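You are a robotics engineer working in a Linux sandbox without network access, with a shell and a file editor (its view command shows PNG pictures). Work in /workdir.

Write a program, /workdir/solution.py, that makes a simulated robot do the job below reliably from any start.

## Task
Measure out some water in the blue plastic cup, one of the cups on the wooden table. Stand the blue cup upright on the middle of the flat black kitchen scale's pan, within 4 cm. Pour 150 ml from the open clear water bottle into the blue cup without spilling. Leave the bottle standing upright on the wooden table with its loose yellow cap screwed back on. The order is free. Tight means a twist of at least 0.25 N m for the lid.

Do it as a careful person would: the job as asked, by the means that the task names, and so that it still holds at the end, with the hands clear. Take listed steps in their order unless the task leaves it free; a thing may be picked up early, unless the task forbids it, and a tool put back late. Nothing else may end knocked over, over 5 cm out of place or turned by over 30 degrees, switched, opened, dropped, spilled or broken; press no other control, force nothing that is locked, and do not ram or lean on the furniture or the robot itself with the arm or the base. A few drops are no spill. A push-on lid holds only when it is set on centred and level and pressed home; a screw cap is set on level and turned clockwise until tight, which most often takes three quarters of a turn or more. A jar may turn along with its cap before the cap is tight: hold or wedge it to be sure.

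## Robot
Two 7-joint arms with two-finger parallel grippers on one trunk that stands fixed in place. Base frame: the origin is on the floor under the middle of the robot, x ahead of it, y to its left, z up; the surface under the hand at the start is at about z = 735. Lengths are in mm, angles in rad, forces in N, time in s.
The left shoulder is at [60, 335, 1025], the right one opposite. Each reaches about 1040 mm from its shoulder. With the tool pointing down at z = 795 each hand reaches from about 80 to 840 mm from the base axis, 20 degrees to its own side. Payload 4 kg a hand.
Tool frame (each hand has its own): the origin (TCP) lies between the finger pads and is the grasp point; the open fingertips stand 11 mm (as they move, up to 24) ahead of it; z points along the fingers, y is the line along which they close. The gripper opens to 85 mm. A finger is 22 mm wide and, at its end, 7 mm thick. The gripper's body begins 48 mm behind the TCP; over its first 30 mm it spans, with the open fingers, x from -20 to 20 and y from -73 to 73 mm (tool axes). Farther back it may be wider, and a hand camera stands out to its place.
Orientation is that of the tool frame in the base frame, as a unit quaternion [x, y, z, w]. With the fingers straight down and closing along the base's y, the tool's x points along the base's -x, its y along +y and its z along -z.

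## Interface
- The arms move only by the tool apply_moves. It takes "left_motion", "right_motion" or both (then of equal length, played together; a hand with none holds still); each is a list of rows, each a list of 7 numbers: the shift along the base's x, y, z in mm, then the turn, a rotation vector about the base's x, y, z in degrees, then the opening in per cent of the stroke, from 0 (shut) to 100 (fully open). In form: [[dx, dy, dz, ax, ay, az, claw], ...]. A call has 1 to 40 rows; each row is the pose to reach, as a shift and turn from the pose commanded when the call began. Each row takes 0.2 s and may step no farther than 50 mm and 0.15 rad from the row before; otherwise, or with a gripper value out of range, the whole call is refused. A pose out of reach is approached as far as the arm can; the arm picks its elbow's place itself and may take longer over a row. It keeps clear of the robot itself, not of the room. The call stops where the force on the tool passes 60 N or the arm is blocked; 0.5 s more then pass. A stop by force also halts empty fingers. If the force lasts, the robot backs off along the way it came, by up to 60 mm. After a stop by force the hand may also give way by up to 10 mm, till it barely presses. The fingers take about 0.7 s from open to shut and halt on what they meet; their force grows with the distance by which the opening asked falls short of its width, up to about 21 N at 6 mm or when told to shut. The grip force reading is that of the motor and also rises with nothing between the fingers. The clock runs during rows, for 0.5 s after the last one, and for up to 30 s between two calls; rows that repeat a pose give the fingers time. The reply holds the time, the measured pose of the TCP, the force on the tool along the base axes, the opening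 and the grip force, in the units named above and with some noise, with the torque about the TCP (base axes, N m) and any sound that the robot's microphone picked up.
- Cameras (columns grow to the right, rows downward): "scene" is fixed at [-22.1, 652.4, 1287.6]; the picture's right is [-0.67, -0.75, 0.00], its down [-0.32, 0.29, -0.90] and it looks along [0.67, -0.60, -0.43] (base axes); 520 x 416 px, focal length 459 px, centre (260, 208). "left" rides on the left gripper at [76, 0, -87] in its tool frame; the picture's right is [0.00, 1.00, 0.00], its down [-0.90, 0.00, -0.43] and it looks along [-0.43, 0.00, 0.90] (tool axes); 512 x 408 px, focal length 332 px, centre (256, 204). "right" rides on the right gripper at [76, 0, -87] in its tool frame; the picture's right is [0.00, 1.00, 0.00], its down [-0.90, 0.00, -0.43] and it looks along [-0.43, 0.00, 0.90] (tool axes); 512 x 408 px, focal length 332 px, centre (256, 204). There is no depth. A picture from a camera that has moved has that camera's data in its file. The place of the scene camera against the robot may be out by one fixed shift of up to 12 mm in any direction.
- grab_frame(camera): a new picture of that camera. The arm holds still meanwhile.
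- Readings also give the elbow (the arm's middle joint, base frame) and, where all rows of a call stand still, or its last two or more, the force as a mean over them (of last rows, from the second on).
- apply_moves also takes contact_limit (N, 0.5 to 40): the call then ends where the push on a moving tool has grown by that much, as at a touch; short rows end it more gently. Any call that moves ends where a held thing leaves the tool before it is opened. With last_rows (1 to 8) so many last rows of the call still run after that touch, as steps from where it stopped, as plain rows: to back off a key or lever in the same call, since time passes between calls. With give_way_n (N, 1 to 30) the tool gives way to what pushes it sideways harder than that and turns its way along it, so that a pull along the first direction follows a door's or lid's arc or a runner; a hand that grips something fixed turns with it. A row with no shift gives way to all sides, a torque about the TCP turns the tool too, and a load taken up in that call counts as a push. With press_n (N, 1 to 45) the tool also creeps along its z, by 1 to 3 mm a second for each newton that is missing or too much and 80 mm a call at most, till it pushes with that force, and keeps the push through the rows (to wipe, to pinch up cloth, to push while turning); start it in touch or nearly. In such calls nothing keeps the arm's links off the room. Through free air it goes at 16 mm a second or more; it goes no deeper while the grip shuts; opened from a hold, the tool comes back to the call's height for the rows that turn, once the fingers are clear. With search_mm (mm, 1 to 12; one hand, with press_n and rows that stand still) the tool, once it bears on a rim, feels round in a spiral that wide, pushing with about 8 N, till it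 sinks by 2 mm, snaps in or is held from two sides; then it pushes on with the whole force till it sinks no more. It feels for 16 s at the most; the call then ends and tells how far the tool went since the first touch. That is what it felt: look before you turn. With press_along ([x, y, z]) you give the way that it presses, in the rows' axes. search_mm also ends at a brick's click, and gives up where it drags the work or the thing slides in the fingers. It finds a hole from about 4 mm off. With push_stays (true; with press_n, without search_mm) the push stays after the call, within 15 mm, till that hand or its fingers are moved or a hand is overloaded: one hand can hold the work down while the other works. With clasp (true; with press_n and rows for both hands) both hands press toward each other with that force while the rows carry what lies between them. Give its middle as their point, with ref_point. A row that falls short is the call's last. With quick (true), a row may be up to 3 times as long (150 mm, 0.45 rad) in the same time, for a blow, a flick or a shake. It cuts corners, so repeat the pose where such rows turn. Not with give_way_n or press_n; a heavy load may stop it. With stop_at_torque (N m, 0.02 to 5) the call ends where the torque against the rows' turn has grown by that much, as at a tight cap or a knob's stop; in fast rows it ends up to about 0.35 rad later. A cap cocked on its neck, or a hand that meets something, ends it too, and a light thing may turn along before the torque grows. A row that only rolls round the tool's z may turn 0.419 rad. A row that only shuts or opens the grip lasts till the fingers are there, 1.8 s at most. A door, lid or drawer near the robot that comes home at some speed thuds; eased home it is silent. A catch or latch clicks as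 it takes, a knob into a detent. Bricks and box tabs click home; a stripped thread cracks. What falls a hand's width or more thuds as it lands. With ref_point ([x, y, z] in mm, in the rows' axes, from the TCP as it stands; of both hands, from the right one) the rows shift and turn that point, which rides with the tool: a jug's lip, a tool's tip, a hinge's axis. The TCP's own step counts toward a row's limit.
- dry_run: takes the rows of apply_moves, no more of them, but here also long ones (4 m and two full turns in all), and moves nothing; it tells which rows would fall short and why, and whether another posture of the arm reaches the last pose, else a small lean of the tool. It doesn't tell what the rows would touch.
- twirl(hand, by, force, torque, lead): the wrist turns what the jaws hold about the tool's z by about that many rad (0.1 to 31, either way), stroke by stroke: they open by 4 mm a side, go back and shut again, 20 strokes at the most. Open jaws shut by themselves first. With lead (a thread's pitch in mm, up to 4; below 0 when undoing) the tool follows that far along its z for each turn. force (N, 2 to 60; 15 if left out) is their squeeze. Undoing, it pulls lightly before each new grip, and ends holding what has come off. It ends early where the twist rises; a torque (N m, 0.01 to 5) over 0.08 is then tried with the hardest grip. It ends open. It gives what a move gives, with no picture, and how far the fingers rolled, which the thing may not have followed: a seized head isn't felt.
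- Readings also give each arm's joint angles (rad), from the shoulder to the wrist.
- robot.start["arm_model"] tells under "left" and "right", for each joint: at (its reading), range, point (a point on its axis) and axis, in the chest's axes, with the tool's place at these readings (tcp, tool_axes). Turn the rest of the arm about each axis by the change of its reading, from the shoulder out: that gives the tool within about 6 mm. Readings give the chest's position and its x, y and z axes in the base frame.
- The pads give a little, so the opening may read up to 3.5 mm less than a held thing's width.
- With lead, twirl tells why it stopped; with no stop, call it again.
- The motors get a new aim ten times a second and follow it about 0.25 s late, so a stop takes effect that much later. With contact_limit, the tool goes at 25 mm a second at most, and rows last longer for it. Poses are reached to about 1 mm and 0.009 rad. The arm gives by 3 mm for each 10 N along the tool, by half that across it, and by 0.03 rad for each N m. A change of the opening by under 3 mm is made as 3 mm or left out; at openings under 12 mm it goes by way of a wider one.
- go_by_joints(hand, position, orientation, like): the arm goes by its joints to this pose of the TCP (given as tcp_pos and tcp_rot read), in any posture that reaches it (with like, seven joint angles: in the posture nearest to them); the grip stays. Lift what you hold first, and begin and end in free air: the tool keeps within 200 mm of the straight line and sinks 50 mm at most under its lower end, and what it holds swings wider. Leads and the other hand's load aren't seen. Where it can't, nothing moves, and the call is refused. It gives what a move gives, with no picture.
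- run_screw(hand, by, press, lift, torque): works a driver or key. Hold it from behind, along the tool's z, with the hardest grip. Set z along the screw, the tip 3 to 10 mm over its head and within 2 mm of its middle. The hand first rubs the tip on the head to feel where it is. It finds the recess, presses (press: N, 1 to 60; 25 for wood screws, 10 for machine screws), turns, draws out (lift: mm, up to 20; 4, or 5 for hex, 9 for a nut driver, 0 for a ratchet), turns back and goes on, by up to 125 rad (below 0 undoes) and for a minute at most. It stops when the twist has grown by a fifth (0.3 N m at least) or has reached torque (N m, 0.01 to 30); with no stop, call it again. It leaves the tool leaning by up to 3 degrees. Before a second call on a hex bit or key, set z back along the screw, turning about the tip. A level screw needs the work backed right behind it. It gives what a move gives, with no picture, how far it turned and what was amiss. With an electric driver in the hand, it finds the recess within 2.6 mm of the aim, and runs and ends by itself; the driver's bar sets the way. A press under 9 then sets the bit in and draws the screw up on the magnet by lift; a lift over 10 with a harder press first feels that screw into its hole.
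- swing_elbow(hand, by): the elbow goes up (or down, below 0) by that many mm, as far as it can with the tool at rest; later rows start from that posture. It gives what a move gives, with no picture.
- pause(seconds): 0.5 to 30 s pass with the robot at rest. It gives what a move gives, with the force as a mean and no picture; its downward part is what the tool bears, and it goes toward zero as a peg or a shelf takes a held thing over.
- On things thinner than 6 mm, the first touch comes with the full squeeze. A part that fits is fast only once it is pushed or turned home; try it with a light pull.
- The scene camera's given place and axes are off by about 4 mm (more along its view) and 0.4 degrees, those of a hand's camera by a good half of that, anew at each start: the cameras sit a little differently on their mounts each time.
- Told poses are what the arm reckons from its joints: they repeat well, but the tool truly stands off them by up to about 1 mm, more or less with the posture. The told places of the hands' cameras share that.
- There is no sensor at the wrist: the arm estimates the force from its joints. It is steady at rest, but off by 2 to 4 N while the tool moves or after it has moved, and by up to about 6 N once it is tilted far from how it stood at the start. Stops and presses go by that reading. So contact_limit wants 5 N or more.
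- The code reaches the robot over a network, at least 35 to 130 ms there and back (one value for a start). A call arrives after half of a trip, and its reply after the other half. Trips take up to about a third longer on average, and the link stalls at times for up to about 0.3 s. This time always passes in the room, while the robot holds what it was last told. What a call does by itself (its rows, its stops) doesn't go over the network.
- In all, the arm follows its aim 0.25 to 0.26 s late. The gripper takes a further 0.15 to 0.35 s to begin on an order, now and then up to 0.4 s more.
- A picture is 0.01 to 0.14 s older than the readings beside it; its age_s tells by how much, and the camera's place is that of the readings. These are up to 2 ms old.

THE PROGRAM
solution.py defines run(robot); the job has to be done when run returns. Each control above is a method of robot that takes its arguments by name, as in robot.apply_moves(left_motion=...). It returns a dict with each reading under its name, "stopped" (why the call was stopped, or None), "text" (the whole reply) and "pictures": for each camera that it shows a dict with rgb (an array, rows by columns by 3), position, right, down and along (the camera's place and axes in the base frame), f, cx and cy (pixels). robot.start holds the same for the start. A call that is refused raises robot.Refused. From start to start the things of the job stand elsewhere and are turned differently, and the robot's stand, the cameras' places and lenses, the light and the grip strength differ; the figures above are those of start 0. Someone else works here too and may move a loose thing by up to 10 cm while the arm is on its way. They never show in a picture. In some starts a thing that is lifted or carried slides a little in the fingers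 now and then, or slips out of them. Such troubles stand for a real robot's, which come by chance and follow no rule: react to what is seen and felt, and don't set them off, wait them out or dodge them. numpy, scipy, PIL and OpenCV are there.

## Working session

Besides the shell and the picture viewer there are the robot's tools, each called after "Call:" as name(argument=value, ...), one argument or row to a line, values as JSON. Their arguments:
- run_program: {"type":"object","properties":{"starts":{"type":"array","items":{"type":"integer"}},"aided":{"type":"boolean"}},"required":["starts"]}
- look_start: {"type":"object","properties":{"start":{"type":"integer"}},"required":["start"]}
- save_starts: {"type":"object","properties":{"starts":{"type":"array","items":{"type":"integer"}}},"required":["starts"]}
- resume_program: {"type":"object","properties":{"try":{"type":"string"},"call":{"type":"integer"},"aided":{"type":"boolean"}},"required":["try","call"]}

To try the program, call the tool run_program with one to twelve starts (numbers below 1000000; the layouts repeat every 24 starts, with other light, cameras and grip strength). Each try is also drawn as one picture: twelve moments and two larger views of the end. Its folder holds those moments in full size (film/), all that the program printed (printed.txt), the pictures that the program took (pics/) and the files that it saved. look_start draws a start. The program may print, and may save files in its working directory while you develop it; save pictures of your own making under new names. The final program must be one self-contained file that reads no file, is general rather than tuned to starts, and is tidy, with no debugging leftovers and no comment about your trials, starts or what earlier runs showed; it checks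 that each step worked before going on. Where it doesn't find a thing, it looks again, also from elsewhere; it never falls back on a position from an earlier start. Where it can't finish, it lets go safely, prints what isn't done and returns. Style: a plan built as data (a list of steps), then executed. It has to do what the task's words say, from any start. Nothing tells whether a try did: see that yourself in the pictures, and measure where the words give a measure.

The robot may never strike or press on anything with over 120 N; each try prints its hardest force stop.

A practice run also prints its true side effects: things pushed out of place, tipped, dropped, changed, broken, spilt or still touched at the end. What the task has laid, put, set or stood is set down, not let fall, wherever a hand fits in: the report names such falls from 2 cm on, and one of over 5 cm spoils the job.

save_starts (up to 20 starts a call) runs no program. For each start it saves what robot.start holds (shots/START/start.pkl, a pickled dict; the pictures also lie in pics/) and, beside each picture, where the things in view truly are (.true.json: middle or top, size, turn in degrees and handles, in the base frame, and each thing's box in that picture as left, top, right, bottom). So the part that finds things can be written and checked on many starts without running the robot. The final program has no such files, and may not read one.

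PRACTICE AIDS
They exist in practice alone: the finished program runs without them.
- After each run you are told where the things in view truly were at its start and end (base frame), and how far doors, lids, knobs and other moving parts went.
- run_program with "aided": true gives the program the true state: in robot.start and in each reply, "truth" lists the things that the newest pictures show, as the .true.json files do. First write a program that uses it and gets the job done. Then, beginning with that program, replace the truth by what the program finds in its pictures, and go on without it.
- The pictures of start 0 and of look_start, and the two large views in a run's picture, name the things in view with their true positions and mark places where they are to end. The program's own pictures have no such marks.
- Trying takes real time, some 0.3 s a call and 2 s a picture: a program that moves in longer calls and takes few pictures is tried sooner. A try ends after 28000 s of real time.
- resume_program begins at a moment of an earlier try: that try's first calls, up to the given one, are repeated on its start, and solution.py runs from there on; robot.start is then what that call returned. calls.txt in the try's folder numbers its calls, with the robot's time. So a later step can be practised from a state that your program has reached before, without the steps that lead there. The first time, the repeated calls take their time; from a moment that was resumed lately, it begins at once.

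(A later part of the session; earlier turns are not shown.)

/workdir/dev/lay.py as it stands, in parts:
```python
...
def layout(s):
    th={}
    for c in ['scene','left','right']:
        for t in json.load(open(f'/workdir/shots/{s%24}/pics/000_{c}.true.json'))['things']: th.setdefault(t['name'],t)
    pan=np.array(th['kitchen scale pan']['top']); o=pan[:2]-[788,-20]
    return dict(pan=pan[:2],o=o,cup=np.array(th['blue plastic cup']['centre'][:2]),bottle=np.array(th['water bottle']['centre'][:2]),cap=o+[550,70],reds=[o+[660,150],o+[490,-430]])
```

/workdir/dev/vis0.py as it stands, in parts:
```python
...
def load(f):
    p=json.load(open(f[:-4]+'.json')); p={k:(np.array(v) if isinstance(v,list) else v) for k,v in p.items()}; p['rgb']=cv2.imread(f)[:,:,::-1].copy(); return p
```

```bash
cd /workdir/dev; cat p2_font.py; cat p2_see.py
```

```text
# ---------------------------------------------------------------- seeing

Cup = namedtuple("Cup", "xy colour")
Panel = namedtuple("Panel", "xy heading grams match")

# The scale's digits and its "g", one character to the millimetre.
FONT = """
    .++.    |    ..+     |   .+++.    |   ..++.    |      ...   |  ...+++++  |    .++.    | .++++++++  |   ..++.    |    .++.    |            |
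  .#####+   |  .+###.    | .#######.  |  +######.  |     .###.  | .########  |  .######.  | #########+ | .+######.  |  +#####+.  |            |
 .###..##+  | .#####.    | +##+++###  | +###++###. |     ####.  | +##+....   |  ###++###  | .++++.+##+ | +##+..###. | +###..##+  |            |
 +##   +##  | +#.+##.    | ##+   +##  | ##+   .##. |    +####.  | +##        | +##.  .+.  |       .##. | ##+   .##. | ###   .##. |            |
 ##+   .##. |    .##.    | ..    +##. |       .##. |   +#++##.  | +##        | ##+        |       ##+  | ##+   .##. | ##+    ##+ |   +##+..+#.|
.##.   .##. |    .##.    |       +##  |       +##  |  .##  ##.  | +##..+.    |.##.  .     |      +##   | +##.  +##  | ##.    ##+ |  ###+.+###+|
.##.    ##+ |    .##.    |      .##+  |     .+##.  |  +#.  ##.  | +#######.  |.##++###+   |     .##.   |  +##++##.  | ##+   .##+ | .##+   +##.|
.##.    ##+ |    .##.    |     +###   |    +####   | .#+   ##.  | +###++###. |.####++###  |     ###    |  +######   | +##+..###+ | +##    .##.|
.##.    ##+ |    .##.    |    +###.   |    .++##+  | ##.  .##.  |  ..   .##+ |.###.  +##. |    .##.    | .##...##+  | .########+ | +#+    .##.|
.##.   .##. |    .##.    |   +##+     |       .##. |+##.  +##+  |        +## |.##+    ##+ |    +##     | ##+   .##+ |   +++..##+ | +#+     ##.|
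 ##+   .##. |    .##.    |  +##.      |        ##+ |+##########.|        +## | ##+    ##+ |   .##+     |.##.    ##+ |        ##. | +#+    .##.|
 +#+   .##  |    .##.    | +##.       | +#.    ##+ |.+++++####+ | .+.    ##+ | +#+   .##+ |   .##.     |.##.    ##+ |  .    .##. | +##    +##.|
 .##. .##+  |    +##+    |.###.       | ###.  +##+ |      .##+  | +##. .+##. | .##.  +##. |   +##.     | ##+   +##. | +##. .###  | .##+  .###.|
  +######.  | +########+ |.#########. | .#######+  |      .##.  | .#######+  |  +######+  |   ###      | .###++##+  | .#######.  |  +##++####.|
   +###+    | +++++++++. |.++++++#++. |  .+####+   |       ++   |  .+####.   |   +####.   |   +#.      |  .+####+   |  .+###+.   |   .++. .##.|
            |            |            |            |            |            |            |            |            |            |         ##.|
            |            |            |            |            |            |            |            |            |            |   .    +## |
            |            |            |            |            |            |            |            |            |            |  +##...##+ |
            |            |            |            |            |            |            |            |            |            |   +#####+  |
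            |            |            |            |            |            |            |            |            |            |     ..     |
"""
DIGIT_PITCH = 11.6
TEXT_SIZE = (56, 22)
MOST_GRAMS = 400


class View:
    """A hand camera's picture, with the means to look up places in it."""

    def __init__(self, picture, pos, rot, gap):
        self.rgb = np.asarray(picture["rgb"], np.float32)
        self.eye = np.asarray(picture["position"], float)
        self.axes = np.array([picture[key] for key in ("right", "down", "along")], float)
        self.focal = picture["f"]
        self.middle = np.array([picture["cx"], picture["cy"]]) - 0.5
        self.hand = pos, rot, gap

    def pixels(self, points):
        local = (points - self.eye) @ self.axes.T
        pixels = self.middle + self.focal * local[..., :2] / np.maximum(local[..., 2:], 1.0)
        return np.clip(pixels, -4000, 4000).astype(np.float32)

    def sample(self, image, points):
        """Values of an image at a 2-D array of places; zero outside the picture."""
        return cv2.remap(image, self.pixels(points), None, cv2.INTER_LINEAR)

    @cached_property
    def clear(self):
        """One wherever the hand's own fingers are not in the way."""
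        pos, rot, gap = self.hand
        mask = np.ones(self.rgb.shape[:2], np.float32)
        inner = gap / 2 - 2
        tip = np.interp(gap, [0, 50, 85], [26, 23, 14])
        for side in (-1, 1):
            for half, ys, zs in ((13, (inner, inner + 16), (-35, tip)),
                                 (21, (inner - 4, 76), (-60, tip - 42))):
                box = np.array([[x, side * y, z] for x in (-half, half) for y in ys for z in zs])
                hull = cv2.convexHull(self.pixels(pos + rot.apply(box)).astype(np.int32))
                cv2.fillConvexPoly(mask, hull, 0.0)
        return mask

    @cached_property
    def white(self):
        return self.rgb.min(axis=2)

    @cached_property
    def yellow(self):
        red, green, blue = np.moveaxis(self.rgb, 2, 0)
        return np.maximum(green - blue - 0.5 * np.abs(red - green), 0)

    @cached_property
    def tints(self):
        """Logarithms of red over green and of green over blue."""
        red, green, blue = np.moveaxis(np.log(cv2.GaussianBlur(self.rgb, (0, 0), 0.8) + 10), 2, 0)
        return red - green, green - blue

    @cached_property
    def wood(self):
        """One wherever the picture has the colour of the table."""
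        warm, golden = self.tints
        rough = (warm > 0.08) & (warm < 0.45) & (golden > 0.2) & (golden < 0.7)
        if rough.sum() < 2000:
            return np.zeros_like(warm)
        like = ((np.abs(warm - np.median(warm[rough])) < 0.11)
                & (np.abs(golden - np.median(golden[rough])) < 0.17))
        return (like & (self.rgb[..., 0] > 60)) * self.clear


def grid(middle, z, half, step=1.0):
    """Places on a level square: rows run along x and columns along y."""
    ticks = np.arange(-half, half + step / 2, step)
    xs, ys = np.meshgrid(middle[0] + ticks, middle[1] + ticks, indexing="ij")
    return np.dstack([xs, ys, np.full_like(xs, z)])


def band(inner, outer):
    """Kernel that averages over a ring."""
    size = int(np.ceil(outer))
    distance = np.hypot(*np.mgrid[-size:size + 1, -size:size + 1])
    kernel = ((distance >= inner) & (distance <= outer)).astype(np.float32)
    return kernel / kernel.sum()


def peaks(score, places, least, spacing):
    """Places of the best scores, best first."""
    score, found = score.copy(), []
    while len(found) < 5 and score.max() > least:
        found.append(places[np.unravel_index(score.argmax(), score.shape)])
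        score[np.linalg.norm(places - found[-1], axis=-1) < spacing] = 0
    return found


def fit_ring(view, image, middle, radius, contrast):
    """Refine a bright level ring. Gives its middle, its radius and the share of it seen."""
    spokes = np.array([level(angle) for angle in range(0, 360, 5)])
    steps = np.arange(-8, 8.01, 0.25)
    design = np.column_stack([spokes[:, :2], np.ones(len(spokes))])
    for _ in range(2):
        places = middle + spokes[:, None] * (radius + steps)[None, :, None]
        profile = cv2.GaussianBlur(view.sample(image, places), (9, 1), 2.0)
        ridge = profile[:, 16:-16] - np.maximum(profile[:, :-32], profile[:, 32:])
        offset = steps[16:-16][ridge.argmax(axis=1)]
        seen = (ridge.max(axis=1) > contrast) & (view.sample(view.clear, places).min(axis=1) > 0.5)
        weight = seen.astype(float)
        if seen.sum() < 12:
            return middle, radius, 0.0
        for _ in range(8):
            shift = np.linalg.lstsq(design * weight[:, None], offset * weight, rcond=None)[0]
            miss = np.abs(offset - design @ shift)
            weight = seen / np.sqrt(1 + (miss / 0.6) ** 2)
        middle, radius = middle + at(shift, 0), radius + shift[2]
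    return middle, radius, float(np.mean(seen & (miss < 1.3)))


def find_rings(view, image, near, z, half, radius, contrast):
    """Middles of the bright level rings of one size at one height, clearest first."""
    places = grid(near, z, half + radius + 8)
    chart = cv2.GaussianBlur(view.sample(image, places), (0, 0), 0.7)
    disc = cv2.getStructuringElement(cv2.MORPH_ELLIPSE, (9, 9))
    ridge = np.clip(cv2.morphologyEx(chart, cv2.MORPH_TOPHAT, disc) / (3 * contrast), 0, 1)
    ridge *= view.sample(view.clear, places)
    on, inside, outside = (cv2.filter2D(ridge, -1, band(radius + a, radius + b))
                           for a, b in ((-1.3, 1.3), (-8, -4.5), (4.5, 8)))
    rings = []
    for guess in peaks(on - 0.5 * (inside + outside), places, 0.22, radius):
        middle, size, share = fit_ring(view, image, guess, radius, contrast)
        if share > 0.4 and abs(size - radius) < 1.2 + 0.03 * radius and apart(middle, near) < half:
            rings.append((share, middle[:2]))
    return [middle for _, middle in sorted(rings, key=lambda ring: -ring[0])]


def cup_colour(view, xy, foot):
    """'blue' or 'other' by the outer wall, or None where the picture does not show it."""
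    spokes = np.array([level(angle) for angle in range(0, 360, 6)])
    heights = np.linspace(25, 100, 10)[:, None, None]
    radii = np.interp(heights, [0, CUP_HEIGHT], [CUP_FOOT_RADIUS, RIM_RADIUS]) - 2
    wall = at(xy, foot) + spokes * radii + UP * heights
    sight = view.eye - wall
    at_rim = wall + sight * (foot + CUP_HEIGHT - wall[..., 2:]) / sight[..., 2:]
    shown = ((np.linalg.norm(at_rim[..., :2] - xy, axis=-1) > CUP_RADIUS + 4)
             & ((sight * spokes).sum(axis=-1) > 0) & (view.sample(view.clear, wall) > 0.9))
    if shown.sum() < 25:
        return None
    red, _, blue = np.median(view.sample(view.rgb, wall)[shown], axis=0)
    return "blue" if blue > 1.15 * red + 5 else "other"


def find_cups(view, near, half, foot=TABLE):
    rims = find_rings(view, view.white, near, foot + RIM_HEIGHT, half, RIM_RADIUS, 7.0)
    return [Cup(xy, cup_colour(view, xy, foot)) for xy in rims]


def find_neck(view, near, half):
    """Where the open bottle stands, by the yellow ring on its neck."""
    rings = find_rings(view, view.yellow, near, TABLE + RING_HEIGHT, half, RING_RADIUS, 7.0)
    return rings[0] if rings else None


def find_cap(view, near, half, foot=TABLE):
    """The middle of the yellow cap, lying level at this height."""
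    warm, golden = view.tints
    places = grid(near, foot + CAP_HEIGHT / 2, half + 40, 0.5 if half < 150 else 1.0)
    area = apart(places[0, 0], places[0, 1]) ** 2
    chart = view.sample(golden - np.abs(warm), places)
    clear = view.sample(view.clear, places)
    found = []
    for threshold in (0.42, 0.33, 0.55):
        mask = cv2.morphologyEx((chart > threshold).astype(np.uint8), cv2.MORPH_OPEN, np.ones((5, 5)))
        for outline in cv2.findContours(mask, cv2.RETR_EXTERNAL, cv2.CHAIN_APPROX_NONE)[0]:
            if not 600 < cv2.contourArea(outline) * area < 1600:
                continue
            (column, row), sides, _ = cv2.fitEllipse(outline)
            middle = places[0, 0, :2] + np.array([row, column]) * np.sqrt(area)
            slope = apart(view.eye, middle) / (view.eye[2] - foot)
            narrow, wide = np.array(sorted(sides)) * np.sqrt(area)
            misfit = abs(narrow - 2 * CAP_RADIUS) + abs(wide - 2 * CAP_RADIUS - CAP_HEIGHT * slope)
            full = cv2.contourArea(outline) / (np.pi / 4 * sides[0] * sides[1])
            solid = chart[int(row), int(column)] > 0.25
            whole = clear[outline[:, 0, 1], outline[:, 0, 0]].min() > 0.5
            if misfit < 9 and full > 0.95 and solid and whole and apart(middle, near) < half:
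                found.append((misfit, middle))
    return min(found, key=lambda cap: cap[0])[1] if found else None


def standardised(rows):
    rows = rows - rows.mean(axis=-1, keepdims=True)
    return rows / (np.linalg.norm(rows, axis=-1, keepdims=True) + 1e-6)


@lru_cache(maxsize=None)
def text_templates():
    """The display for each weight, sharp and blurred, at two pixels to the millimetre."""
    lines = [line.split("|")[:-1] for line in FONT.strip("\n").split("\n")]
    glyphs = {char: np.array([[" .+#".index(dot) / 3 for dot in line[i]] for line in lines], np.float32)
              for i, char in enumerate("0123456789g")}
    width, height = 2 * TEXT_SIZE[0], 2 * TEXT_SIZE[1]
    templates = []
    for grams in range(MOST_GRAMS):
        digits = str(grams)
        zoom = 2 * (0.935 if len(digits) == 3 else 1.0)
        left = -((len(digits) + 0.5) * DIGIT_PITCH + 12.7) / 2
        starts = [i * DIGIT_PITCH - 0.2 for i in range(len(digits))] + [(len(digits) + 0.5) * DIGIT_PITCH]
        text = np.zeros((height, width), np.float32)
        for char, start in zip(digits + "g", starts):
            warp = np.array([[zoom, 0, (left + start + 0.5) * zoom + width / 2 - 0.5],
                             [0, zoom, -9.5 * zoom + height / 2 - 0.5]])
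            text += cv2.warpAffine(glyphs[char], warp, (width, height))
        templates.append([cv2.GaussianBlur(text, (0, 0), blur).ravel() for blur in (0.6, 1.6, 2.6)])
    return standardised(np.array(templates))


def read_panel(view, xy, heading):
    """Read the scale's display that lies about here, its text upright toward the heading."""
    width, height = 2 * TEXT_SIZE[0], 2 * TEXT_SIZE[1]
    across = (np.arange(width + 24) - (width + 23) / 2)[None, :, None] / 2
    down = (np.arange(height + 24) - (height + 23) / 2)[:, None, None] / 2
    green = view.sample(view.rgb, at(xy, PAN + 1) + across * level(heading - 90) - down * level(heading))[..., 1]
    ink = 1 - green / (cv2.morphologyEx(green, cv2.MORPH_CLOSE, np.ones((13, 13))) + 1)
    shifts = [(row, column) for row in range(-2, 3) for column in range(-2, 3)]
    cuts = np.array([ink[12 + r:12 + r + height, 12 + c:12 + c + width].ravel() for r, c in shifts])
    templates = text_templates()
    match = (templates.reshape(-1, width * height) @ standardised(cuts).T).reshape(MOST_GRAMS, -1, len(shifts))
    grams, _, best = np.unravel_index(match.argmax(), match.shape)
    row, column = shifts[best]
    moved = (column * level(heading - 90) - row * level(heading))[:2] / 2
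    return Panel(xy + moved, heading, int(grams), float(match.max()))


def find_panel(view, near, half):
    """The scale's display: a bright oblong of the right size that shows a weight."""
    places = grid(near, PAN + 1, half + 40)
    chart = view.sample(view.white, places)
    tried, best = [], None
    for threshold in range(70, 250, 12):
        for outline in cv2.findContours((chart > threshold).astype(np.uint8), cv2.RETR_LIST,
                                        cv2.CHAIN_APPROX_NONE)[0]:
            if not 130 < len(outline) < 260:
                continue
            outline = cv2.convexHull(outline)
            short, long = sorted(cv2.minAreaRect(outline)[1])
            if abs(long + 1 - PANEL_SIZE[0]) > 4 or abs(short + 1 - PANEL_SIZE[1]) > 3.5:
                continue
            moments = cv2.moments(outline)
            xy = places[0, 0, :2] + np.array([moments["m01"], moments["m10"]]) / moments["m00"]
            if sum(apart(xy, other) < 5 for other in tried) >= 4:
                continue
            tried.append(xy)
            slant = np.degrees(np.arctan2(2 * moments["mu11"], moments["mu20"] - moments["mu02"])) / 2
            for heading in (-slant, 180 - slant):
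                panel = read_panel(view, xy, heading)
                if panel.match > 0.75 and (best is None or panel.match > best.match):
                    best = panel
    return best


def pan_middle(panel):
    return panel.xy + turn(UP, panel.heading).apply(at(PANEL_TO_PAN, 0))[:2]
```

```bash
cd /workdir/dev; cat core.py; cat lib3.py; cat e3.py; cat e4.py
```

```text
import numpy as np, cv2, time, pickle, json
from scipy.spatial.transform import Rotation as Rot

TABLE = 735.0
UP = np.array([0.0, 0.0, 1.0])
SHOULDER = {"left": np.array([60.0, 335.0, 1025.0]), "right": np.array([60.0, -335.0, 1025.0])}
WRIST = 310.0

def flat(h):
    return np.array([np.cos(np.radians(h)), np.sin(np.radians(h)), 0.0])
def bearing(v):
    return np.degrees(np.arctan2(v[1], v[0]))
def turn(axis, deg):
    return Rot.from_rotvec(np.asarray(axis, float) * np.radians(deg))
def aim(heading, lean):
    return Rot.from_euler("ZYZ", [heading, 180 - lean, 180], degrees=True)
def at(xy, z):
    return np.array([xy[0], xy[1], z], float)
def stretch(hand, pos, rot):
    return np.linalg.norm(pos - WRIST * rot.apply(UP) - SHOULDER[hand])

class Bot:
    def __init__(s, robot):
        s.r = robot; s.last = robot.start; s.truth = {}; s.note(robot.start)
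        s.claw = {h: (100.0 if s.last[h+'_finger_gap']>84 else (0.0 if s.last[h+'_gripper_force']>8 else s.last[h+'_finger_gap']/0.85)) for h in SHOULDER}
    def note(s,out):
        for t in out.get('truth',[]): s.truth[t['name']]=t
    def pos(s,h): return np.array(s.last[h+'_tcp_pos'],float)
    def rot(s,h): return Rot.from_quat(s.last[h+'_tcp_rot'])
    def call(s,name,**k):
        out=getattr(s.r,name)(**k); s.note(out)
        if 'left_tcp_pos' in out: s.last=out
        return out
    def log(s,h,tag=''):
        o=s.last
        print(tag,h,'t',o['t'],'p',o[h+'_tcp_pos'],'q',[round(x,2) for x in o[h+'_joint angles']],'elb',[round(x) for x in o[h+'_elbow']],'F',o[h+'_force'],'M',o[h+'_moment'],'gap',o[h+'_finger_gap'],o[h+'_gripper_force'],o['stopped'] or '', {k:v for k,v in o.items() if 'sound' in k or 'heard' in k} or '')
    def rows(s,h,rows,**k):
        return s.call('apply_moves',**{h+'_motion':[[float(x) for x in r]+[float(s.claw[h])] for r in rows]},**k)
    def follow(s,h,poses,**k):
        for i in range(0,len(poses),40):
            p0,r0=s.pos(h),s.rot(h)
            out=s.rows(h,[[*(p-p0),*np.degrees((r*r0.inv()).as_rotvec())] for p,r in poses[i:i+40]],**k)
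            if out['stopped']: break
        e=s.pos(h)-poses[-1][0]; a=np.degrees((s.rot(h)*poses[-1][1].inv()).magnitude())
        s.log(h,f'err {np.linalg.norm(e):.1f} {a:.1f}')
        return out
    def move(s,h,pos=None,rot=None,step=40,swing=7,**k):
        p0,r0=s.pos(h),s.rot(h)
        pos=p0 if pos is None else np.array(pos,float); rot=r0 if rot is None else rot
        d=pos-p0; w=(rot*r0.inv()).as_rotvec()
        n=int(max(1,np.ceil(1.5*max(np.linalg.norm(d)/step,np.degrees(np.linalg.norm(w))/swing))))
        u=np.arange(1,n+1)/n; u=u*u*(3-2*u)
        return s.follow(h,[(p0+d*x,Rot.from_rotvec(w*x)*r0) for x in u],**k)
    def grip(s,h,mm):
        s.claw[h]=min(100,mm/0.85); out=s.rows(h,[[0]*6]*2); s.log(h,'grip'); return out
    def snap(s,cam,name=None):
        out=s.call('grab_frame',camera=cam); p=out['pictures'][cam]
        if name:
            cv2.imwrite(f'{name}.png',p['rgb'][:,:,::-1]); pickle.dump(dict(p,truth=out.get('truth'),last={k:v for k,v in s.last.items() if k not in('pictures','truth')}),open(f'{name}.pkl','wb'))
        return p
    def T(s,n):
        t=s.truth[n]; return np.array(t.get('centre',t.get('top')),float)

def ready(b):
    b.move('left',[330,230,1170]); b.move('right',[400,-200,1170])
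    n=9
    b.call('apply_moves',left_motion=[[0,0,0,0,0,180*i/n,100] for i in range(1,n+1)],right_motion=[[0,0,0,0,0,-180*i/n,100] for i in range(1,n+1)])
    b.log('left'); b.log('right')

def survey(b):
    b.move('right',[520,-220,1130],aim(10,28)); b.snap('right','s_r1')
    b.move('right',[430,-330,1130],aim(45,50)); b.snap('right','s_r2')
    b.move('left',[520,60,1130],aim(-15,28)); b.snap('left','s_l1')
    b.move('left',[620,130,1130],aim(-5,45)); b.snap('left','s_l2')

def cup_pose(c, pan, side):
    for lean in range(20,71,5):
        ok=True; out=[]
        for xy,z in ((c,TABLE),(pan,753)):
            hd=bearing(at(xy,0)-SHOULDER['left'])
            out_=flat(hd+90*side)
            depth=np.interp(lean,[20,45,70],[8,4,-6])
            rot=turn(flat(hd),-7*side)*aim(hd,lean)
            p=at(xy,z+120-depth)+46.5*out_
            out.append((p,rot))
            ok&=stretch('left',p+40*UP,rot)<712
        if ok: break
    print('lean',lean)
    return out

def do_cup(b):
    c=b.T('blue plastic cup'); pan=b.T('kitchen scale pan')
    (p,r),(p2,r2)=cup_pose(c,pan,-1)
    z=r.apply(UP)
    b.move('left',p-60*z+90*UP,r); b.snap('left','c_1')
    b.claw['left']=40
    b.move('left',p-25*z+30*UP,r); b.snap('left','c_2')
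    b.move('left',p,r,step=20); b.snap('left','c_3'); print(b.truth['blue plastic cup'])
    b.grip('left',0); b.snap('left','c_4'); print(b.truth['blue plastic cup'])
    b.move('left',p+35*UP,r,step=15); b.snap('left','c_5'); print(b.truth['blue plastic cup'])
    b.move('left',at(p2,p[2]+35),r2,step=25); b.snap('left','c_6'); print(b.truth['blue plastic cup'])
    b.move('left',p2+1*UP,r2,step=8); b.snap('left','c_7'); print(b.truth['blue plastic cup'])
    b.grip('left',34); b.snap('left','c_8'); print(b.truth['blue plastic cup'])
    b.move('left',p2-25*r2.apply(UP)+50*UP,r2,step=20); b.snap('left','c_9')
    b.claw['left']=100
    b.move('left',at(pan,990)+[-170,70,0],aim(-25,55)); b.snap('left','c_10'); print(b.truth['blue plastic cup'])
    b.move('left',[450,230,1130],aim(-10,40))

GRIP_H=80
def bottle_heading(p):
    best=None
    for hd in range(0,101,5):
        r=aim(hd,70); d=stretch('right',at(p,TABLE+GRIP_H),r)
        cost=max(0,380-d)+max(0,d-680)+0.3*abs(hd-bearing(at(p,0)-SHOULDER['right']))
        if best is None or cost<best[0]: best=(cost,hd)
    return best[1]

def take_bottle(b):
    p=b.T('water bottle'); hd=bottle_heading(p); r=aim(hd,70); print('heading',hd)
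    g=at(p,TABLE+GRIP_H)-2*flat(hd)
    b.move('right',g-110*flat(hd)+190*UP,r); b.snap('right','b_1')
    b.move('right',g-75*flat(hd)+20*UP,r); b.snap('right','b_2')
    b.move('right',g,r,step=20); b.snap('right','b_3'); print(b.truth['water bottle'])
    b.grip('right',0); b.snap('right','b_4'); print(b.truth['water bottle'])
    b.move('right',g+50*UP,r,step=15); b.snap('right','b_5'); print(b.truth['water bottle'])
    b.snap('scene','b_6')
def ready(b):
    b.move('left',[330,230,1170])
    for h,p,r,like in (('left',[500,120,1130],aim(-20,30),[0.45,0.2,0,1.6,0,0.8,0]),('right',[500,-220,1080],aim(50,55),[-1.39,0.68,-1.69,2.09,0.08,0.37,0.77])):
        b.call('go_by_joints',hand=h,position=p,orientation=[float(x) for x in r.as_quat()],like=like); b.log(h,'joints')

def do_cup(b):
    pan=b.T('kitchen scale pan')
    for k in range(3):
        c=b.T('blue plastic cup')
        (p,r),(p2,r2)=cup_pose(c,pan,-1)
        z=r.apply(UP)
        b.claw['left']=45
        b.move('left',p-50*z+70*UP,r); b.snap('left','c_1')
        if np.linalg.norm(c-b.T('blue plastic cup'))>4: print('moved1'); continue
        b.move('left',p-15*z+32*UP,r); b.snap('left','c_2')
        if np.linalg.norm(c-b.T('blue plastic cup'))>4: print('moved2'); continue
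        break
    b.move('left',p,r,step=20); b.snap('left','c_3'); print(b.truth['blue plastic cup'])
    b.grip('left',0); b.snap('left','c_4'); print(b.truth['blue plastic cup'])
    b.move('left',p+35*UP,r,step=15); b.snap('left','c_5'); print(b.truth['blue plastic cup'])
    b.move('left',at(p2,p[2]+35),r2,step=25); b.snap('left','c_6'); print(b.truth['blue plastic cup'])
    b.move('left',p2+1*UP,r2,step=8); b.snap('left','c_7'); print(b.truth['blue plastic cup'])
    b.grip('left',34); b.snap('left','c_8'); print(b.truth['blue plastic cup'])
    b.move('left',p2-15*r2.apply(UP)+50*UP,r2,step=20); b.snap('left','c_9')
    b.claw['left']=100
    b.move('left',at(pan,990)+[-170,70,0],aim(-25,55)); b.snap('left','c_10'); print(b.truth['blue plastic cup'])
    b.move('left',[450,230,1130],aim(-10,40))

def pour_pose(cup,th,hd=5):
    d=flat(hd+90); t=np.radians(th)
    u=np.interp(th,[0,45,90],[-115,-24,-20])
    axis=np.sin(t)*d+np.cos(t)*UP; n=np.cos(t)*d-np.sin(t)*UP
    s=np.linspace(0,213,72); rr=np.interp(s,[0,13,14,22,78,213],[13,13,17,17,32,32])-13
    U=u-s*np.sin(t)+rr*np.cos(t); W=-s*np.cos(t)-rr*np.sin(t)
    floor=np.where(U>-62,873+14,TABLE+60)
    z=max((floor-W).max(),873+25)
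    lip=at(cup,z)+u*d
    tcp=lip-13*n-(213-GRIP_H)*axis
    return tcp,turn(flat(hd),-th)*aim(hd,70)

def ready(b):
    b.move('left',[330,230,1170])
    for h,p,r,like in (('left',[500,120,1130],aim(-20,30),[0.45,0.2,0,1.6,0,0.8,0]),('right',[480,-280,1130],aim(35,45),[-0.9,0.4,-1.1,2.0,0,0.6,0.5])):
        b.call('go_by_joints',hand=h,position=p,orientation=[float(x) for x in r.as_quat()],like=like); b.log(h,'joints')

def do_cup(b):
    pan=b.T('kitchen scale pan')
    for k in range(3):
        c=b.T('blue plastic cup')
        (p,r),(p2,r2)=cup_pose(c,pan,-1)
        z=r.apply(UP)
        b.claw['left']=45
        b.move('left',p-50*z+70*UP,r); b.snap('left','c_1')
        if np.linalg.norm(c-b.T('blue plastic cup'))>4: print('moved1'); continue
        b.move('left',p-15*z+32*UP,r); b.snap('left','c_2')
        if np.linalg.norm(c-b.T('blue plastic cup'))>4: print('moved2'); continue
        break
    b.move('left',p,r,step=20); b.snap('left','c_3'); print(b.truth['blue plastic cup'])
    b.grip('left',0); b.snap('left','c_4'); print(b.truth['blue plastic cup'])
    b.move('left',p+35*UP,r,step=15); b.snap('left','c_5'); print(b.truth['blue plastic cup'])
    b.move('left',at(p2,p[2]+35),r2,step=25); b.snap('left','c_6'); print(b.truth['blue plastic cup'])
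    b.move('left',p2+1*UP,r2,step=8); b.snap('left','c_7'); print(b.truth['blue plastic cup'])
    b.grip('left',34); b.snap('left','c_8'); print(b.truth['blue plastic cup'])
    b.move('left',p2-15*r2.apply(UP)+50*UP,r2,step=20); b.snap('left','c_9')
    b.claw['left']=100
    b.move('left',at(pan,990)+[-170,70,0],aim(-25,55)); b.snap('left','c_10'); print(b.truth['blue plastic cup'])
    b.move('left',[450,230,1130],aim(-10,40))

def pour_pose(cup,th,hd=5):
    d=flat(hd+90); t=np.radians(th)
    u=np.interp(th,[0,45,90],[-115,-24,-20])
    axis=np.sin(t)*d+np.cos(t)*UP; n=np.cos(t)*d-np.sin(t)*UP
    s=np.linspace(0,213,72); rr=np.interp(s,[0,13,14,22,78,213],[13,13,17,17,32,32])-13
    U=u-s*np.sin(t)+rr*np.cos(t); W=-s*np.cos(t)-rr*np.sin(t)
    floor=np.where(U>-62,873+14,TABLE+60)
    z=max((floor-W).max(),873+25)
    lip=at(cup,z)+u*d
    tcp=lip-13*n-(213-GRIP_H)*axis
    return tcp,turn(flat(hd),-th)*aim(hd,70)

def run(robot):
    b=Bot(robot); ready(b); b.snap('right','s_r1'); b.snap('left','s_l1'); b.move('left',[620,130,1130],aim(-5,45)); b.snap('left','s_l2')
    do_cup(b)
    for k in range(3):
        p=b.T('water bottle'); hd=bottle_heading(p); r=aim(hd,70); print('heading',hd)
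        g=at(p,TABLE+GRIP_H)-2*flat(hd)
        b.move('right',g-110*flat(hd)+190*UP,r); b.snap('right','b_1')
        if np.linalg.norm(p-b.T('water bottle'))>3: print('moved1'); continue
        b.move('right',g-65*flat(hd)+20*UP,r); b.snap('right','b_2')
        if np.linalg.norm(p-b.T('water bottle'))>3: print('moved2'); continue
        break
    b.move('right',g,r,step=20); b.snap('right','b_3'); print(b.truth['water bottle'])
    b.grip('right',0); 
    b.move('right',g+70*UP,r,step=15); b.snap('right','b_5'); print(b.truth['water bottle'])
    cup=b.T('blue plastic cup'); pan=b.T('kitchen scale pan')
    b.move('right',at(pan+[-150,-140,0],g[2]+70),aim(25,70),step=25)
    b.move('right',*pour_pose(cup,0),step=25)
    b.move('left',at(pan,960)+[-165,75,0],aim(-30,65)); b.snap('left','p_00'); b.snap('right','p_r0')
    b.follow('right',[pour_pose(cup,t) for t in range(2,47,2)]); b.snap('left','p_46'); b.snap('scene','p_s46')
    print(b.truth)
    for t in range(50,85,2):
        b.follow('right',[pour_pose(cup,t)]); b.snap('left',f'p_{t}a')
        if t>60: b.snap('left',f'p_{t}b')
    b.snap('scene','p_s84'); b.snap('right','p_r84')
    b.follow('right',[pour_pose(cup,t) for t in range(80,-1,-4)]); b.snap('left','p_end'); print(b.truth)
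def show(b,*names):
    for n in names:
        t=b.truth[n]; print('   ',n,t['centre'],t['yaw'],t['tilt'],t['foot_top_z'])
def run(robot):
    b=Bot(robot); ready(b); b.snap('right','s_r1'); b.snap('left','s_l1'); b.move('left',[450,230,1130],aim(-10,40))
    for k in range(3):
        p=b.T('water bottle'); hd=bottle_heading(p); r=aim(hd,70); print('heading',hd)
        g=at(p,TABLE+GRIP_H)-2*flat(hd)
        b.move('right',g-110*flat(hd)+190*UP,r); b.snap('right','b_1')
        if np.linalg.norm(p-b.T('water bottle'))>3: print('moved1'); continue
        b.move('right',g-65*flat(hd)+20*UP,r); b.snap('right','b_2')
        if np.linalg.norm(p-b.T('water bottle'))>3: print('moved2'); continue
        break
    b.move('right',g,r,step=20); b.snap('right','b_3'); show(b,'water bottle')
    b.grip('right',0); 
    b.move('right',g+70*UP,r,step=15); b.snap('right','b_5'); show(b,'water bottle')
    pan=b.T('kitchen scale pan'); sp=pan+[-270,-70,0]; hd=bottle_heading(sp)
    b.move('right',at(sp,g[2]+70),aim(hd,70),step=25)
    b.move('right',at(sp,g[2]+8),step=25)
    b.move('right',at(sp,g[2]-8),step=4,contact_limit=6); b.snap('right'); show(b,'water bottle')
    b.grip('right',74); b.grip('right',0); b.snap('right'); show(b,'water bottle')
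    c=b.T('lid')
    b.move('left',at(c,1060),aim(110,0)); b.snap('left','k_0')
    b.claw['left']=70
    for k in range(3):
        c=b.T('lid')
        b.move('left',at(c,870),aim(110,0)); b.snap('left','k_1')
        if np.linalg.norm(c-b.T('lid'))>3: print('moved1'); continue
        b.move('left',at(c,795),aim(110,0)); b.snap('left','k_2')
        if np.linalg.norm(c-b.T('lid'))>3: print('moved2'); continue
        break
    b.move('left',at(c,760),aim(110,0),step=15); b.snap('left','k_3'); show(b,'lid')
    b.grip('left',0); b.snap('left','k_4'); show(b,'lid')
    b.move('left',at(c,1020),aim(110,0)); b.snap('left','k_5'); show(b,'lid')
    n=b.T('water bottle')
    b.move('left',at(n,1020),aim(-60+180,0)); b.snap('left','n_1'); 
    b.move('left',at(n,1020),aim(30,0)); b.snap('left','n_2'); 
    b.move('left',at(n,1020),aim(-60,0)); b.snap('left','n_3'); 
    b.move('left',at(n,1020),aim(30,0))
    b.move('left',at(n,985),aim(30,0)); b.snap('left','n_4'); show(b,'lid','water bottle')
    b.move('left',at(n,955),step=3,contact_limit=6); b.snap('left','n_5'); show(b,'lid','water bottle')
    for k in range(3):
        out=b.call('twirl',hand='left',by=12,force=15,torque=0.4,lead=3.0); b.log('left'); print([l for l in out['text'].split('\n') if not l.startswith(('left_','right_','chest'))])
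        b.snap('left',f'n_{6+k}'); show(b,'lid','water bottle')
        break
    b.snap('scene','n_s')
    b.claw['left']=70
    b.move('left',b.pos('left')+70*UP); b.snap('left','n_9')
    b.grip('right',85); b.move('right',b.pos('right')-80*flat(hd)+25*UP); b.move('right',b.pos('right')-30*flat(hd)+130*UP); b.snap('right','n_10'); show(b,'lid','water bottle')
```

```bash
cd /workdir/dev; cat tv.py; cat lay.py; cat kin.py; cat sim2.py; cat grid.py; cat half.py; ls ../runs; ls ../runs/008_start3 | head -50
```

```text
import sys,time,pickle,glob
sys.path.insert(0,'/workdir/dev')
exec(''.join(open(f'/workdir/dev/{f}.py').read() for f in ('p1_base','p2_font','p2_see')))
from lay import layout
np.set_printoptions(precision=1,suppress=True,linewidth=200)
def view_of(d,h): return View(d['pictures'][h],np.array(d[h+'_tcp_pos']),Rotation.from_quat(d[h+'_tcp_rot']),d[h+'_finger_gap'])
def vload(f,h=None):
    p=pickle.load(open(f,'rb')); l=p['last']
    h=h or min(('left','right'),key=lambda h:np.linalg.norm(np.array(l[h+'_tcp_pos'])-p['position']))
    v=View(p,np.array(l[h+'_tcp_pos']),Rotation.from_quat(l[h+'_tcp_rot']),l[h+'_finger_gap']); v.truth={t['name']:t for t in p.get('truth') or []}; return v
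if __name__=='__main__':
  for s in range(24):
    L=layout(s); d=pickle.load(open(f'/workdir/shots/{s}/start.pkl','rb'))
    for h in ('right','left'):
        if d[h+'_tcp_pos'][1]>400: continue
        v=view_of(d,h); t=time.time(); c=np.array([700,-80.])
        cups=find_cups(v,c,480); n=find_neck(v,c,480); k=find_cap(v,c,480); p=find_panel(v,c,480)
        e=lambda a,b: '-' if a is None else str(a-b)
        print(s,h[0],'cups',[(round(min(apart(x.xy,y) for y in L['reds']+[L['cup']])),x.colour,'B' if apart(x.xy,L['cup'])<20 else '') for x in cups],'neck',e(n,L['bottle']),'cap',e(k,L['cap']),'pan',p and (str(pan_middle(p)-L['pan']),round(p.heading),p.grams,round(p.match,2)),round(time.time()-t,1))
import json,pickle,numpy as np
def layout(s):
    th={}
    for c in ['scene','left','right']:
        for t in json.load(open(f'/workdir/shots/{s%24}/pics/000_{c}.true.json'))['things']: th.setdefault(t['name'],t)
    pan=np.array(th['kitchen scale pan']['top']); o=pan[:2]-[788,-20]
    return dict(pan=pan[:2],o=o,cup=np.array(th['blue plastic cup']['centre'][:2]),bottle=np.array(th['water bottle']['centre'][:2]),cap=o+[550,70],reds=[o+[660,150],o+[490,-430]])
import numpy as np,pickle
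from scipy.spatial.transform import Rotation as Rot
M=pickle.load(open('/workdir/shots/0/start.pkl','rb'))['arm_model']
CH=np.array([0,0,1024.7])
def rod(a,t):
    K=np.array([[0,-a[2],a[1]],[a[2],0,-a[0]],[-a[1],a[0],0]]); return np.eye(3)+np.sin(t)*K+(1-np.cos(t))*K@K
def fk(h,q):
    m=M[h]; R=np.eye(3); t=np.zeros(3); P=[];A=[]
    for i in range(7):
        a=np.array(m['axis'][i]); a/=np.linalg.norm(a); p=np.array(m['point'][i])
        P.append(R@p+t+CH); A.append(R@a)
        r=rod(a,q[i]-m['at'][i]); t=t+R@(p-r@p); R=R@r
    tcp=R@np.array(m['tcp'])+t+CH; Rt=R@np.array(m['tool_axes']).T
    return tcp,Rt,np.array(P),np.array(A)
def step(h,q,pos,rot,it=4,rest=None,k=0):
    lim=np.array(M[h]['range'])
    for _ in range(it):
        p,R,P,A=fk(h,q)
        e=np.r_[(pos-p)/1000,0.3*(rot*Rot.from_matrix(R).inv()).as_rotvec()]
        J=np.vstack([np.cross(A,p-P).T/1000,0.3*A.T])
        Ji=J.T@np.linalg.inv(J@J.T+1e-4*np.eye(6))
        dq=Ji@e
        if rest is not None: dq+=k*(np.eye(7)-Ji@J)@(rest-q)
        q=np.clip(q+dq,lim[:,0],lim[:,1])
    return q
def track(h,q,pos,rot,**k):
    p0,R0,_,_=fk(h,q); r0=Rot.from_matrix(R0); w=(rot*r0.inv()).as_rotvec(); d=np.array(pos)-p0
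    n=int(max(2,np.linalg.norm(d)/15,np.linalg.norm(w)/0.04))
    for u in np.arange(1,n+1)/n: q=step(h,q,p0+u*d,Rot.from_rotvec(w*u)*r0,it=2,**k)
    return step(h,q,pos,rot,it=5)
if __name__=='__main__':
    import sys; sys.path.insert(0,'/workdir/dev')
    from core import aim
    np.set_printoptions(precision=2,suppress=True)
    q=np.array([1.39, 0.25, 1.38, 1.36, -0.25, 1.73, -0.06])
    for p,r,ref in [([520,-220,1130],aim(10,28),[1.61, 0.05, 1.45, 1.7, -0.07, 0.95, 0.03]),([430,-330,1130],aim(45,50),[1.39, -0.96, 0.94, 2.04, 0.53, 0.89, 0.28]),([470,22,1005],aim(50,70),[2.89, -0.61, 2.18, 2.47, 0.06, -0.85, 0.5]),([492.7, 48.2, 834.9],aim(50,70),[3.02, -1.32, 2.29, 2.37, 0.19, -1.23, 0.96])]:
        q=track('right',q,np.array(p,float),r); print(q,ref)
    q=np.array([-1.47, -0.42, -1.14, 1.5, -0.39, 1.81, 0.27])
    for p,r,ref in [([520,60,1130],aim(-15,28),[-1.65, -0.61, -1.51, 1.46, -0.77, 1.24, 0.35]),([620,130,1130],aim(-5,45),[-1.76, -0.63, -1.54, 1.63, -0.96, 0.82, 0.47]),([906,133,982],aim(-10,45),[-2.55, -1.16, -1.93, 0.79, -1.22, 0.85, 0.43])]:
        q=track('left',q,np.array(p,float),r); print(q,ref)
from sim1 import *
for P,R,like in [([500,-220,1080],aim(50,55),[-0.9,0.9,-1.3,2.0,0.2,0.3,0.9]),([500,-220,1080],aim(50,55),[-0.8,0.7,-1.0,2.0,0.0,0.3,0.9])]:
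    q0=ik('right',like,P,R); print(q0,fk('right',q0)[2][3])
    for s in [0,1,2,7,9,10,12,17,19,23]:
        L=layout(s); w={}
        hd=bottle_heading(L['bottle']); r=aim(hd,70); g=at(L['bottle'],815)
        q=go('right',q0,g-110*flat(hd)+190*UP,r,L,L['reds'],w)
        q=go('right',q,g-75*flat(hd)+20*UP,r,L,L['reds'],w)
        q=qg=go('right',q,g,r,L,L['reds'],w); e=fk('right',q)[2][3]
        q=go('right',q,g+70*UP,r,L,L['reds'],w)
        q=go('right',q,at(L['pan']+[0,-140],885),aim(10,70),L,L['reds'],w)
        q=qp=go('right',q,at(L['pan']+[0,-150],925),turn(flat(10),-95)*aim(10,70),L,L['reds'],w); e2=fk('right',q)[2][3]
        q=go('right',q,at(L['pan']+[0,-140],885),aim(10,70),L,L['reds'],w)
        sp=L['pan']+[-270,-50]; h2=bottle_heading(sp)
        q=go('right',q,at(sp,885),aim(h2,70),L,L['reds'],w)
        q=go('right',q,at(sp,815),aim(h2,70),L,L['reds'],w)
        print(s,hd,h2,{k:round(v) for k,v in w.items()},qg,e.round(),e2.round(),q)
import sys,cv2,numpy as np
out=sys.argv[1]; cols=int(sys.argv[2]); fs=sys.argv[3:]
ims=[]
for f in fs:
    im=cv2.imread(f); o=np.zeros((416,520,3),np.uint8); im=im[:416,:520]; o[:im.shape[0],:im.shape[1]]=im
    cv2.putText(o,f.split('/')[-1][:-4],(5,15),0,0.5,(0,255,0),1); ims.append(o)
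while len(ims)%cols: ims.append(np.zeros_like(ims[0]))
cv2.imwrite(out,np.vstack([np.hstack(ims[i:i+cols]) for i in range(0,len(ims),cols)]))
import cv2,sys; k=float(sys.argv[1]) if len(sys.argv)>1 else .75
im=cv2.imread('/workdir/dev/g.png'); cv2.imwrite('/workdir/dev/g.png',cv2.resize(im,None,fx=k,fy=k,interpolation=cv2.INTER_AREA))
003_start0
004_start0
005_start1
006_start0
007_start0
008_start3
009_start3
b_1.pkl
b_1.png
b_2.pkl
b_2.png
b_3.pkl
b_3.png
b_5.pkl
b_5.png
calls.txt
film
film.png
k_0.pkl
k_0.png
k_1.pkl
k_1.png
k_2.pkl
k_2.png
k_3.pkl
k_3.png
k_4.pkl
k_4.png
k_5.pkl
k_5.png
n_1.pkl
n_1.png
n_10.pkl
n_10.png
n_2.pkl
n_2.png
n_3.pkl
n_3.png
n_4.pkl
n_4.png
n_5.pkl
n_5.png
n_6.pkl
n_6.png
n_9.pkl
n_9.png
n_s.pkl
n_s.png
pics
printed.txt
s_l1.pkl
s_l1.png
s_r1.pkl
s_r1.png
solution.py
```

```bash
cd /workdir/dev; python3 -c "
import lay, numpy as np
np.set_printoptions(precision=0,suppress=True)
import pickle
for s in range(24):
    L=lay.layout(s)
    d=pickle.load(open(f'../shots/{s}/start.pkl','rb'))
    print(s,{k:(np.round(v).tolist() if v is not None else None) for k,v in L.items()} if isinstance(L,dict) else L, d['left_tcp_pos'], d['right_tcp_pos'])
"
```

```text
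0 {'pan': [838.0, -20.0], 'o': [50.0, 0.0], 'cup': [861.0, 275.0], 'bottle': [523.0, 6.0], 'cap': [600.0, 70.0], 'reds': [[710.0, 150.0], [540.0, -430.0]]} [397.8, 229.2, 1112.8] [430.5, -161.9, 1141.1]
1 {'pan': [788.0, -70.0], 'o': [0.0, -50.0], 'cup': [957.0, 177.0], 'bottle': [542.0, 108.0], 'cap': [550.0, 20.0], 'reds': [[660.0, 100.0], [490.0, -480.0]]} [394.8, 235.9, 1177.5] [442.1, -126.0, 1134.7]
2 {'pan': [788.0, -20.0], 'o': [0.0, 0.0], 'cup': [765.0, 285.0], 'bottle': [550.0, 154.0], 'cap': [550.0, 70.0], 'reds': [[660.0, 150.0], [490.0, -430.0]]} [383.5, 254.5, 1132.8] [445.0, -117.5, 1100.7]
3 {'pan': [788.0, -20.0], 'o': [0.0, 0.0], 'cup': [920.0, 172.0], 'bottle': [480.0, 12.0], 'cap': [550.0, 70.0], 'reds': [[660.0, 150.0], [490.0, -430.0]]} [337.4, 166.5, 1188.5] [361.7, -103.1, 1168.9]
4 {'pan': [738.0, -20.0], 'o': [-50.0, 0.0], 'cup': [772.0, 240.0], 'bottle': [475.0, -64.0], 'cap': [500.0, 70.0], 'reds': [[610.0, 150.0], [440.0, -430.0]]} [305.4, 578.9, 1151.6] [363.7, -98.8, 1144.5]
5 {'pan': [738.0, -70.0], 'o': [-50.0, -50.0], 'cup': [817.0, 175.0], 'bottle': [454.0, -65.0], 'cap': [500.0, 20.0], 'reds': [[610.0, 100.0], [440.0, -480.0]]} [316.7, 564.6, 1100.4] [408.9, -209.6, 1131.4]
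6 {'pan': [788.0, -20.0], 'o': [0.0, 0.0], 'cup': [760.0, 284.0], 'bottle': [522.0, -87.0], 'cap': [550.0, 70.0], 'reds': [[660.0, 150.0], [490.0, -430.0]]} [302.5, 579.9, 1086.0] [360.3, -107.3, 1179.2]
7 {'pan': [788.0, -70.0], 'o': [0.0, -50.0], 'cup': [1007.0, 53.0], 'bottle': [442.0, -82.0], 'cap': [550.0, 20.0], 'reds': [[660.0, 100.0], [490.0, -480.0]]} [426.9, 171.5, 1105.4] [410.1, -208.4, 1116.4]
8 {'pan': [788.0, -70.0], 'o': [0.0, -50.0], 'cup': [828.0, 160.0], 'bottle': [435.0, -89.0], 'cap': [550.0, 20.0], 'reds': [[660.0, 100.0], [490.0, -480.0]]} [322.4, 559.8, 1098.3] [398.4, -229.9, 1137.1]
9 {'pan': [738.0, -70.0], 'o': [-50.0, -50.0], 'cup': [809.0, 119.0], 'bottle': [361.0, -69.0], 'cap': [500.0, 20.0], 'reds': [[610.0, 100.0], [440.0, -480.0]]} [340.0, 161.6, 1182.7] [400.8, -225.4, 1136.9]
10 {'pan': [788.0, -70.0], 'o': [0.0, -50.0], 'cup': [894.0, 174.0], 'bottle': [554.0, -148.0], 'cap': [550.0, 20.0], 'reds': [[660.0, 100.0], [490.0, -480.0]]} [420.4, 188.0, 1087.7] [405.5, -217.0, 1085.2]
11 {'pan': [738.0, -70.0], 'o': [-50.0, -50.0], 'cup': [786.0, 209.0], 'bottle': [553.0, -59.0], 'cap': [500.0, 20.0], 'reds': [[610.0, 100.0], [440.0, -480.0]]} [315.9, 568.8, 1170.9] [331.9, -177.6, 1180.2]
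12 {'pan': [838.0, 30.0], 'o': [50.0, 50.0], 'cup': [975.0, 256.0], 'bottle': [602.0, -104.0], 'cap': [600.0, 120.0], 'reds': [[710.0, 200.0], [540.0, -380.0]]} [408.6, 210.8, 1086.4] [427.8, -169.0, 1131.7]
13 {'pan': [788.0, -20.0], 'o': [0.0, 0.0], 'cup': [874.0, 256.0], 'bottle': [522.0, -92.0], 'cap': [550.0, 70.0], 'reds': [[660.0, 150.0], [490.0, -430.0]]} [309.6, 575.4, 1163.6] [336.4, -168.8, 1183.3]
14 {'pan': [788.0, -20.0], 'o': [0.0, 0.0], 'cup': [953.0, 147.0], 'bottle': [432.0, -1.0], 'cap': [550.0, 70.0], 'reds': [[660.0, 150.0], [490.0, -430.0]]} [335.3, 170.7, 1187.2] [432.6, -154.6, 1086.0]
15 {'pan': [788.0, -20.0], 'o': [0.0, 0.0], 'cup': [871.0, 164.0], 'bottle': [597.0, -38.0], 'cap': [550.0, 70.0], 'reds': [[660.0, 150.0], [490.0, -430.0]]} [308.5, 574.7, 1124.0] [436.1, -145.0, 1124.0]
16 {'pan': [738.0, -70.0], 'o': [-50.0, -50.0], 'cup': [797.0, 156.0], 'bottle': [525.0, -52.0], 'cap': [500.0, 20.0], 'reds': [[610.0, 100.0], [440.0, -480.0]]} [432.0, 157.4, 1114.2] [332.2, -176.7, 1187.2]
17 {'pan': [738.0, -70.0], 'o': [-50.0, -50.0], 'cup': [944.0, 153.0], 'bottle': [378.0, -78.0], 'cap': [500.0, 20.0], 'reds': [[610.0, 100.0], [440.0, -480.0]]} [419.3, 188.6, 1116.0] [408.9, -210.6, 1157.2]
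18 {'pan': [788.0, -70.0], 'o': [0.0, -50.0], 'cup': [935.0, 200.0], 'bottle': [424.0, -51.0], 'cap': [550.0, 20.0], 'reds': [[660.0, 100.0], [490.0, -480.0]]} [405.0, 219.2, 1149.5] [437.3, -142.9, 1116.6]
19 {'pan': [738.0, -70.0], 'o': [-50.0, -50.0], 'cup': [630.0, 282.0], 'bottle': [486.0, -183.0], 'cap': [500.0, 20.0], 'reds': [[610.0, 100.0], [440.0, -480.0]]} [349.1, 139.9, 1190.6] [404.9, -218.8, 1092.5]
20 {'pan': [738.0, 30.0], 'o': [-50.0, 50.0], 'cup': [659.0, 350.0], 'bottle': [539.0, 3.0], 'cap': [500.0, 120.0], 'reds': [[610.0, 200.0], [440.0, -380.0]]} [475.8, 264.1, 1089.5] [440.5, -134.3, 1136.5]
21 {'pan': [788.0, 30.0], 'o': [0.0, 50.0], 'cup': [700.0, 350.0], 'bottle': [590.0, -8.0], 'cap': [550.0, 120.0], 'reds': [[660.0, 200.0], [490.0, -380.0]]} [409.2, 209.4, 1145.5] [443.2, -122.1, 1116.8]
22 {'pan': [788.0, -70.0], 'o': [0.0, -50.0], 'cup': [710.0, 254.0], 'bottle': [545.0, -182.0], 'cap': [550.0, 20.0], 'reds': [[660.0, 100.0], [490.0, -480.0]]} [438.2, 140.0, 1101.1] [417.9, -191.9, 1155.5]
23 {'pan': [738.0, -70.0], 'o': [-50.0, -50.0], 'cup': [849.0, 274.0], 'bottle': [489.0, -291.0], 'cap': [500.0, 20.0], 'reds': [[610.0, 100.0], [440.0, -480.0]]} [337.9, 539.7, 1130.2] [420.4, -186.4, 1101.6]
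```

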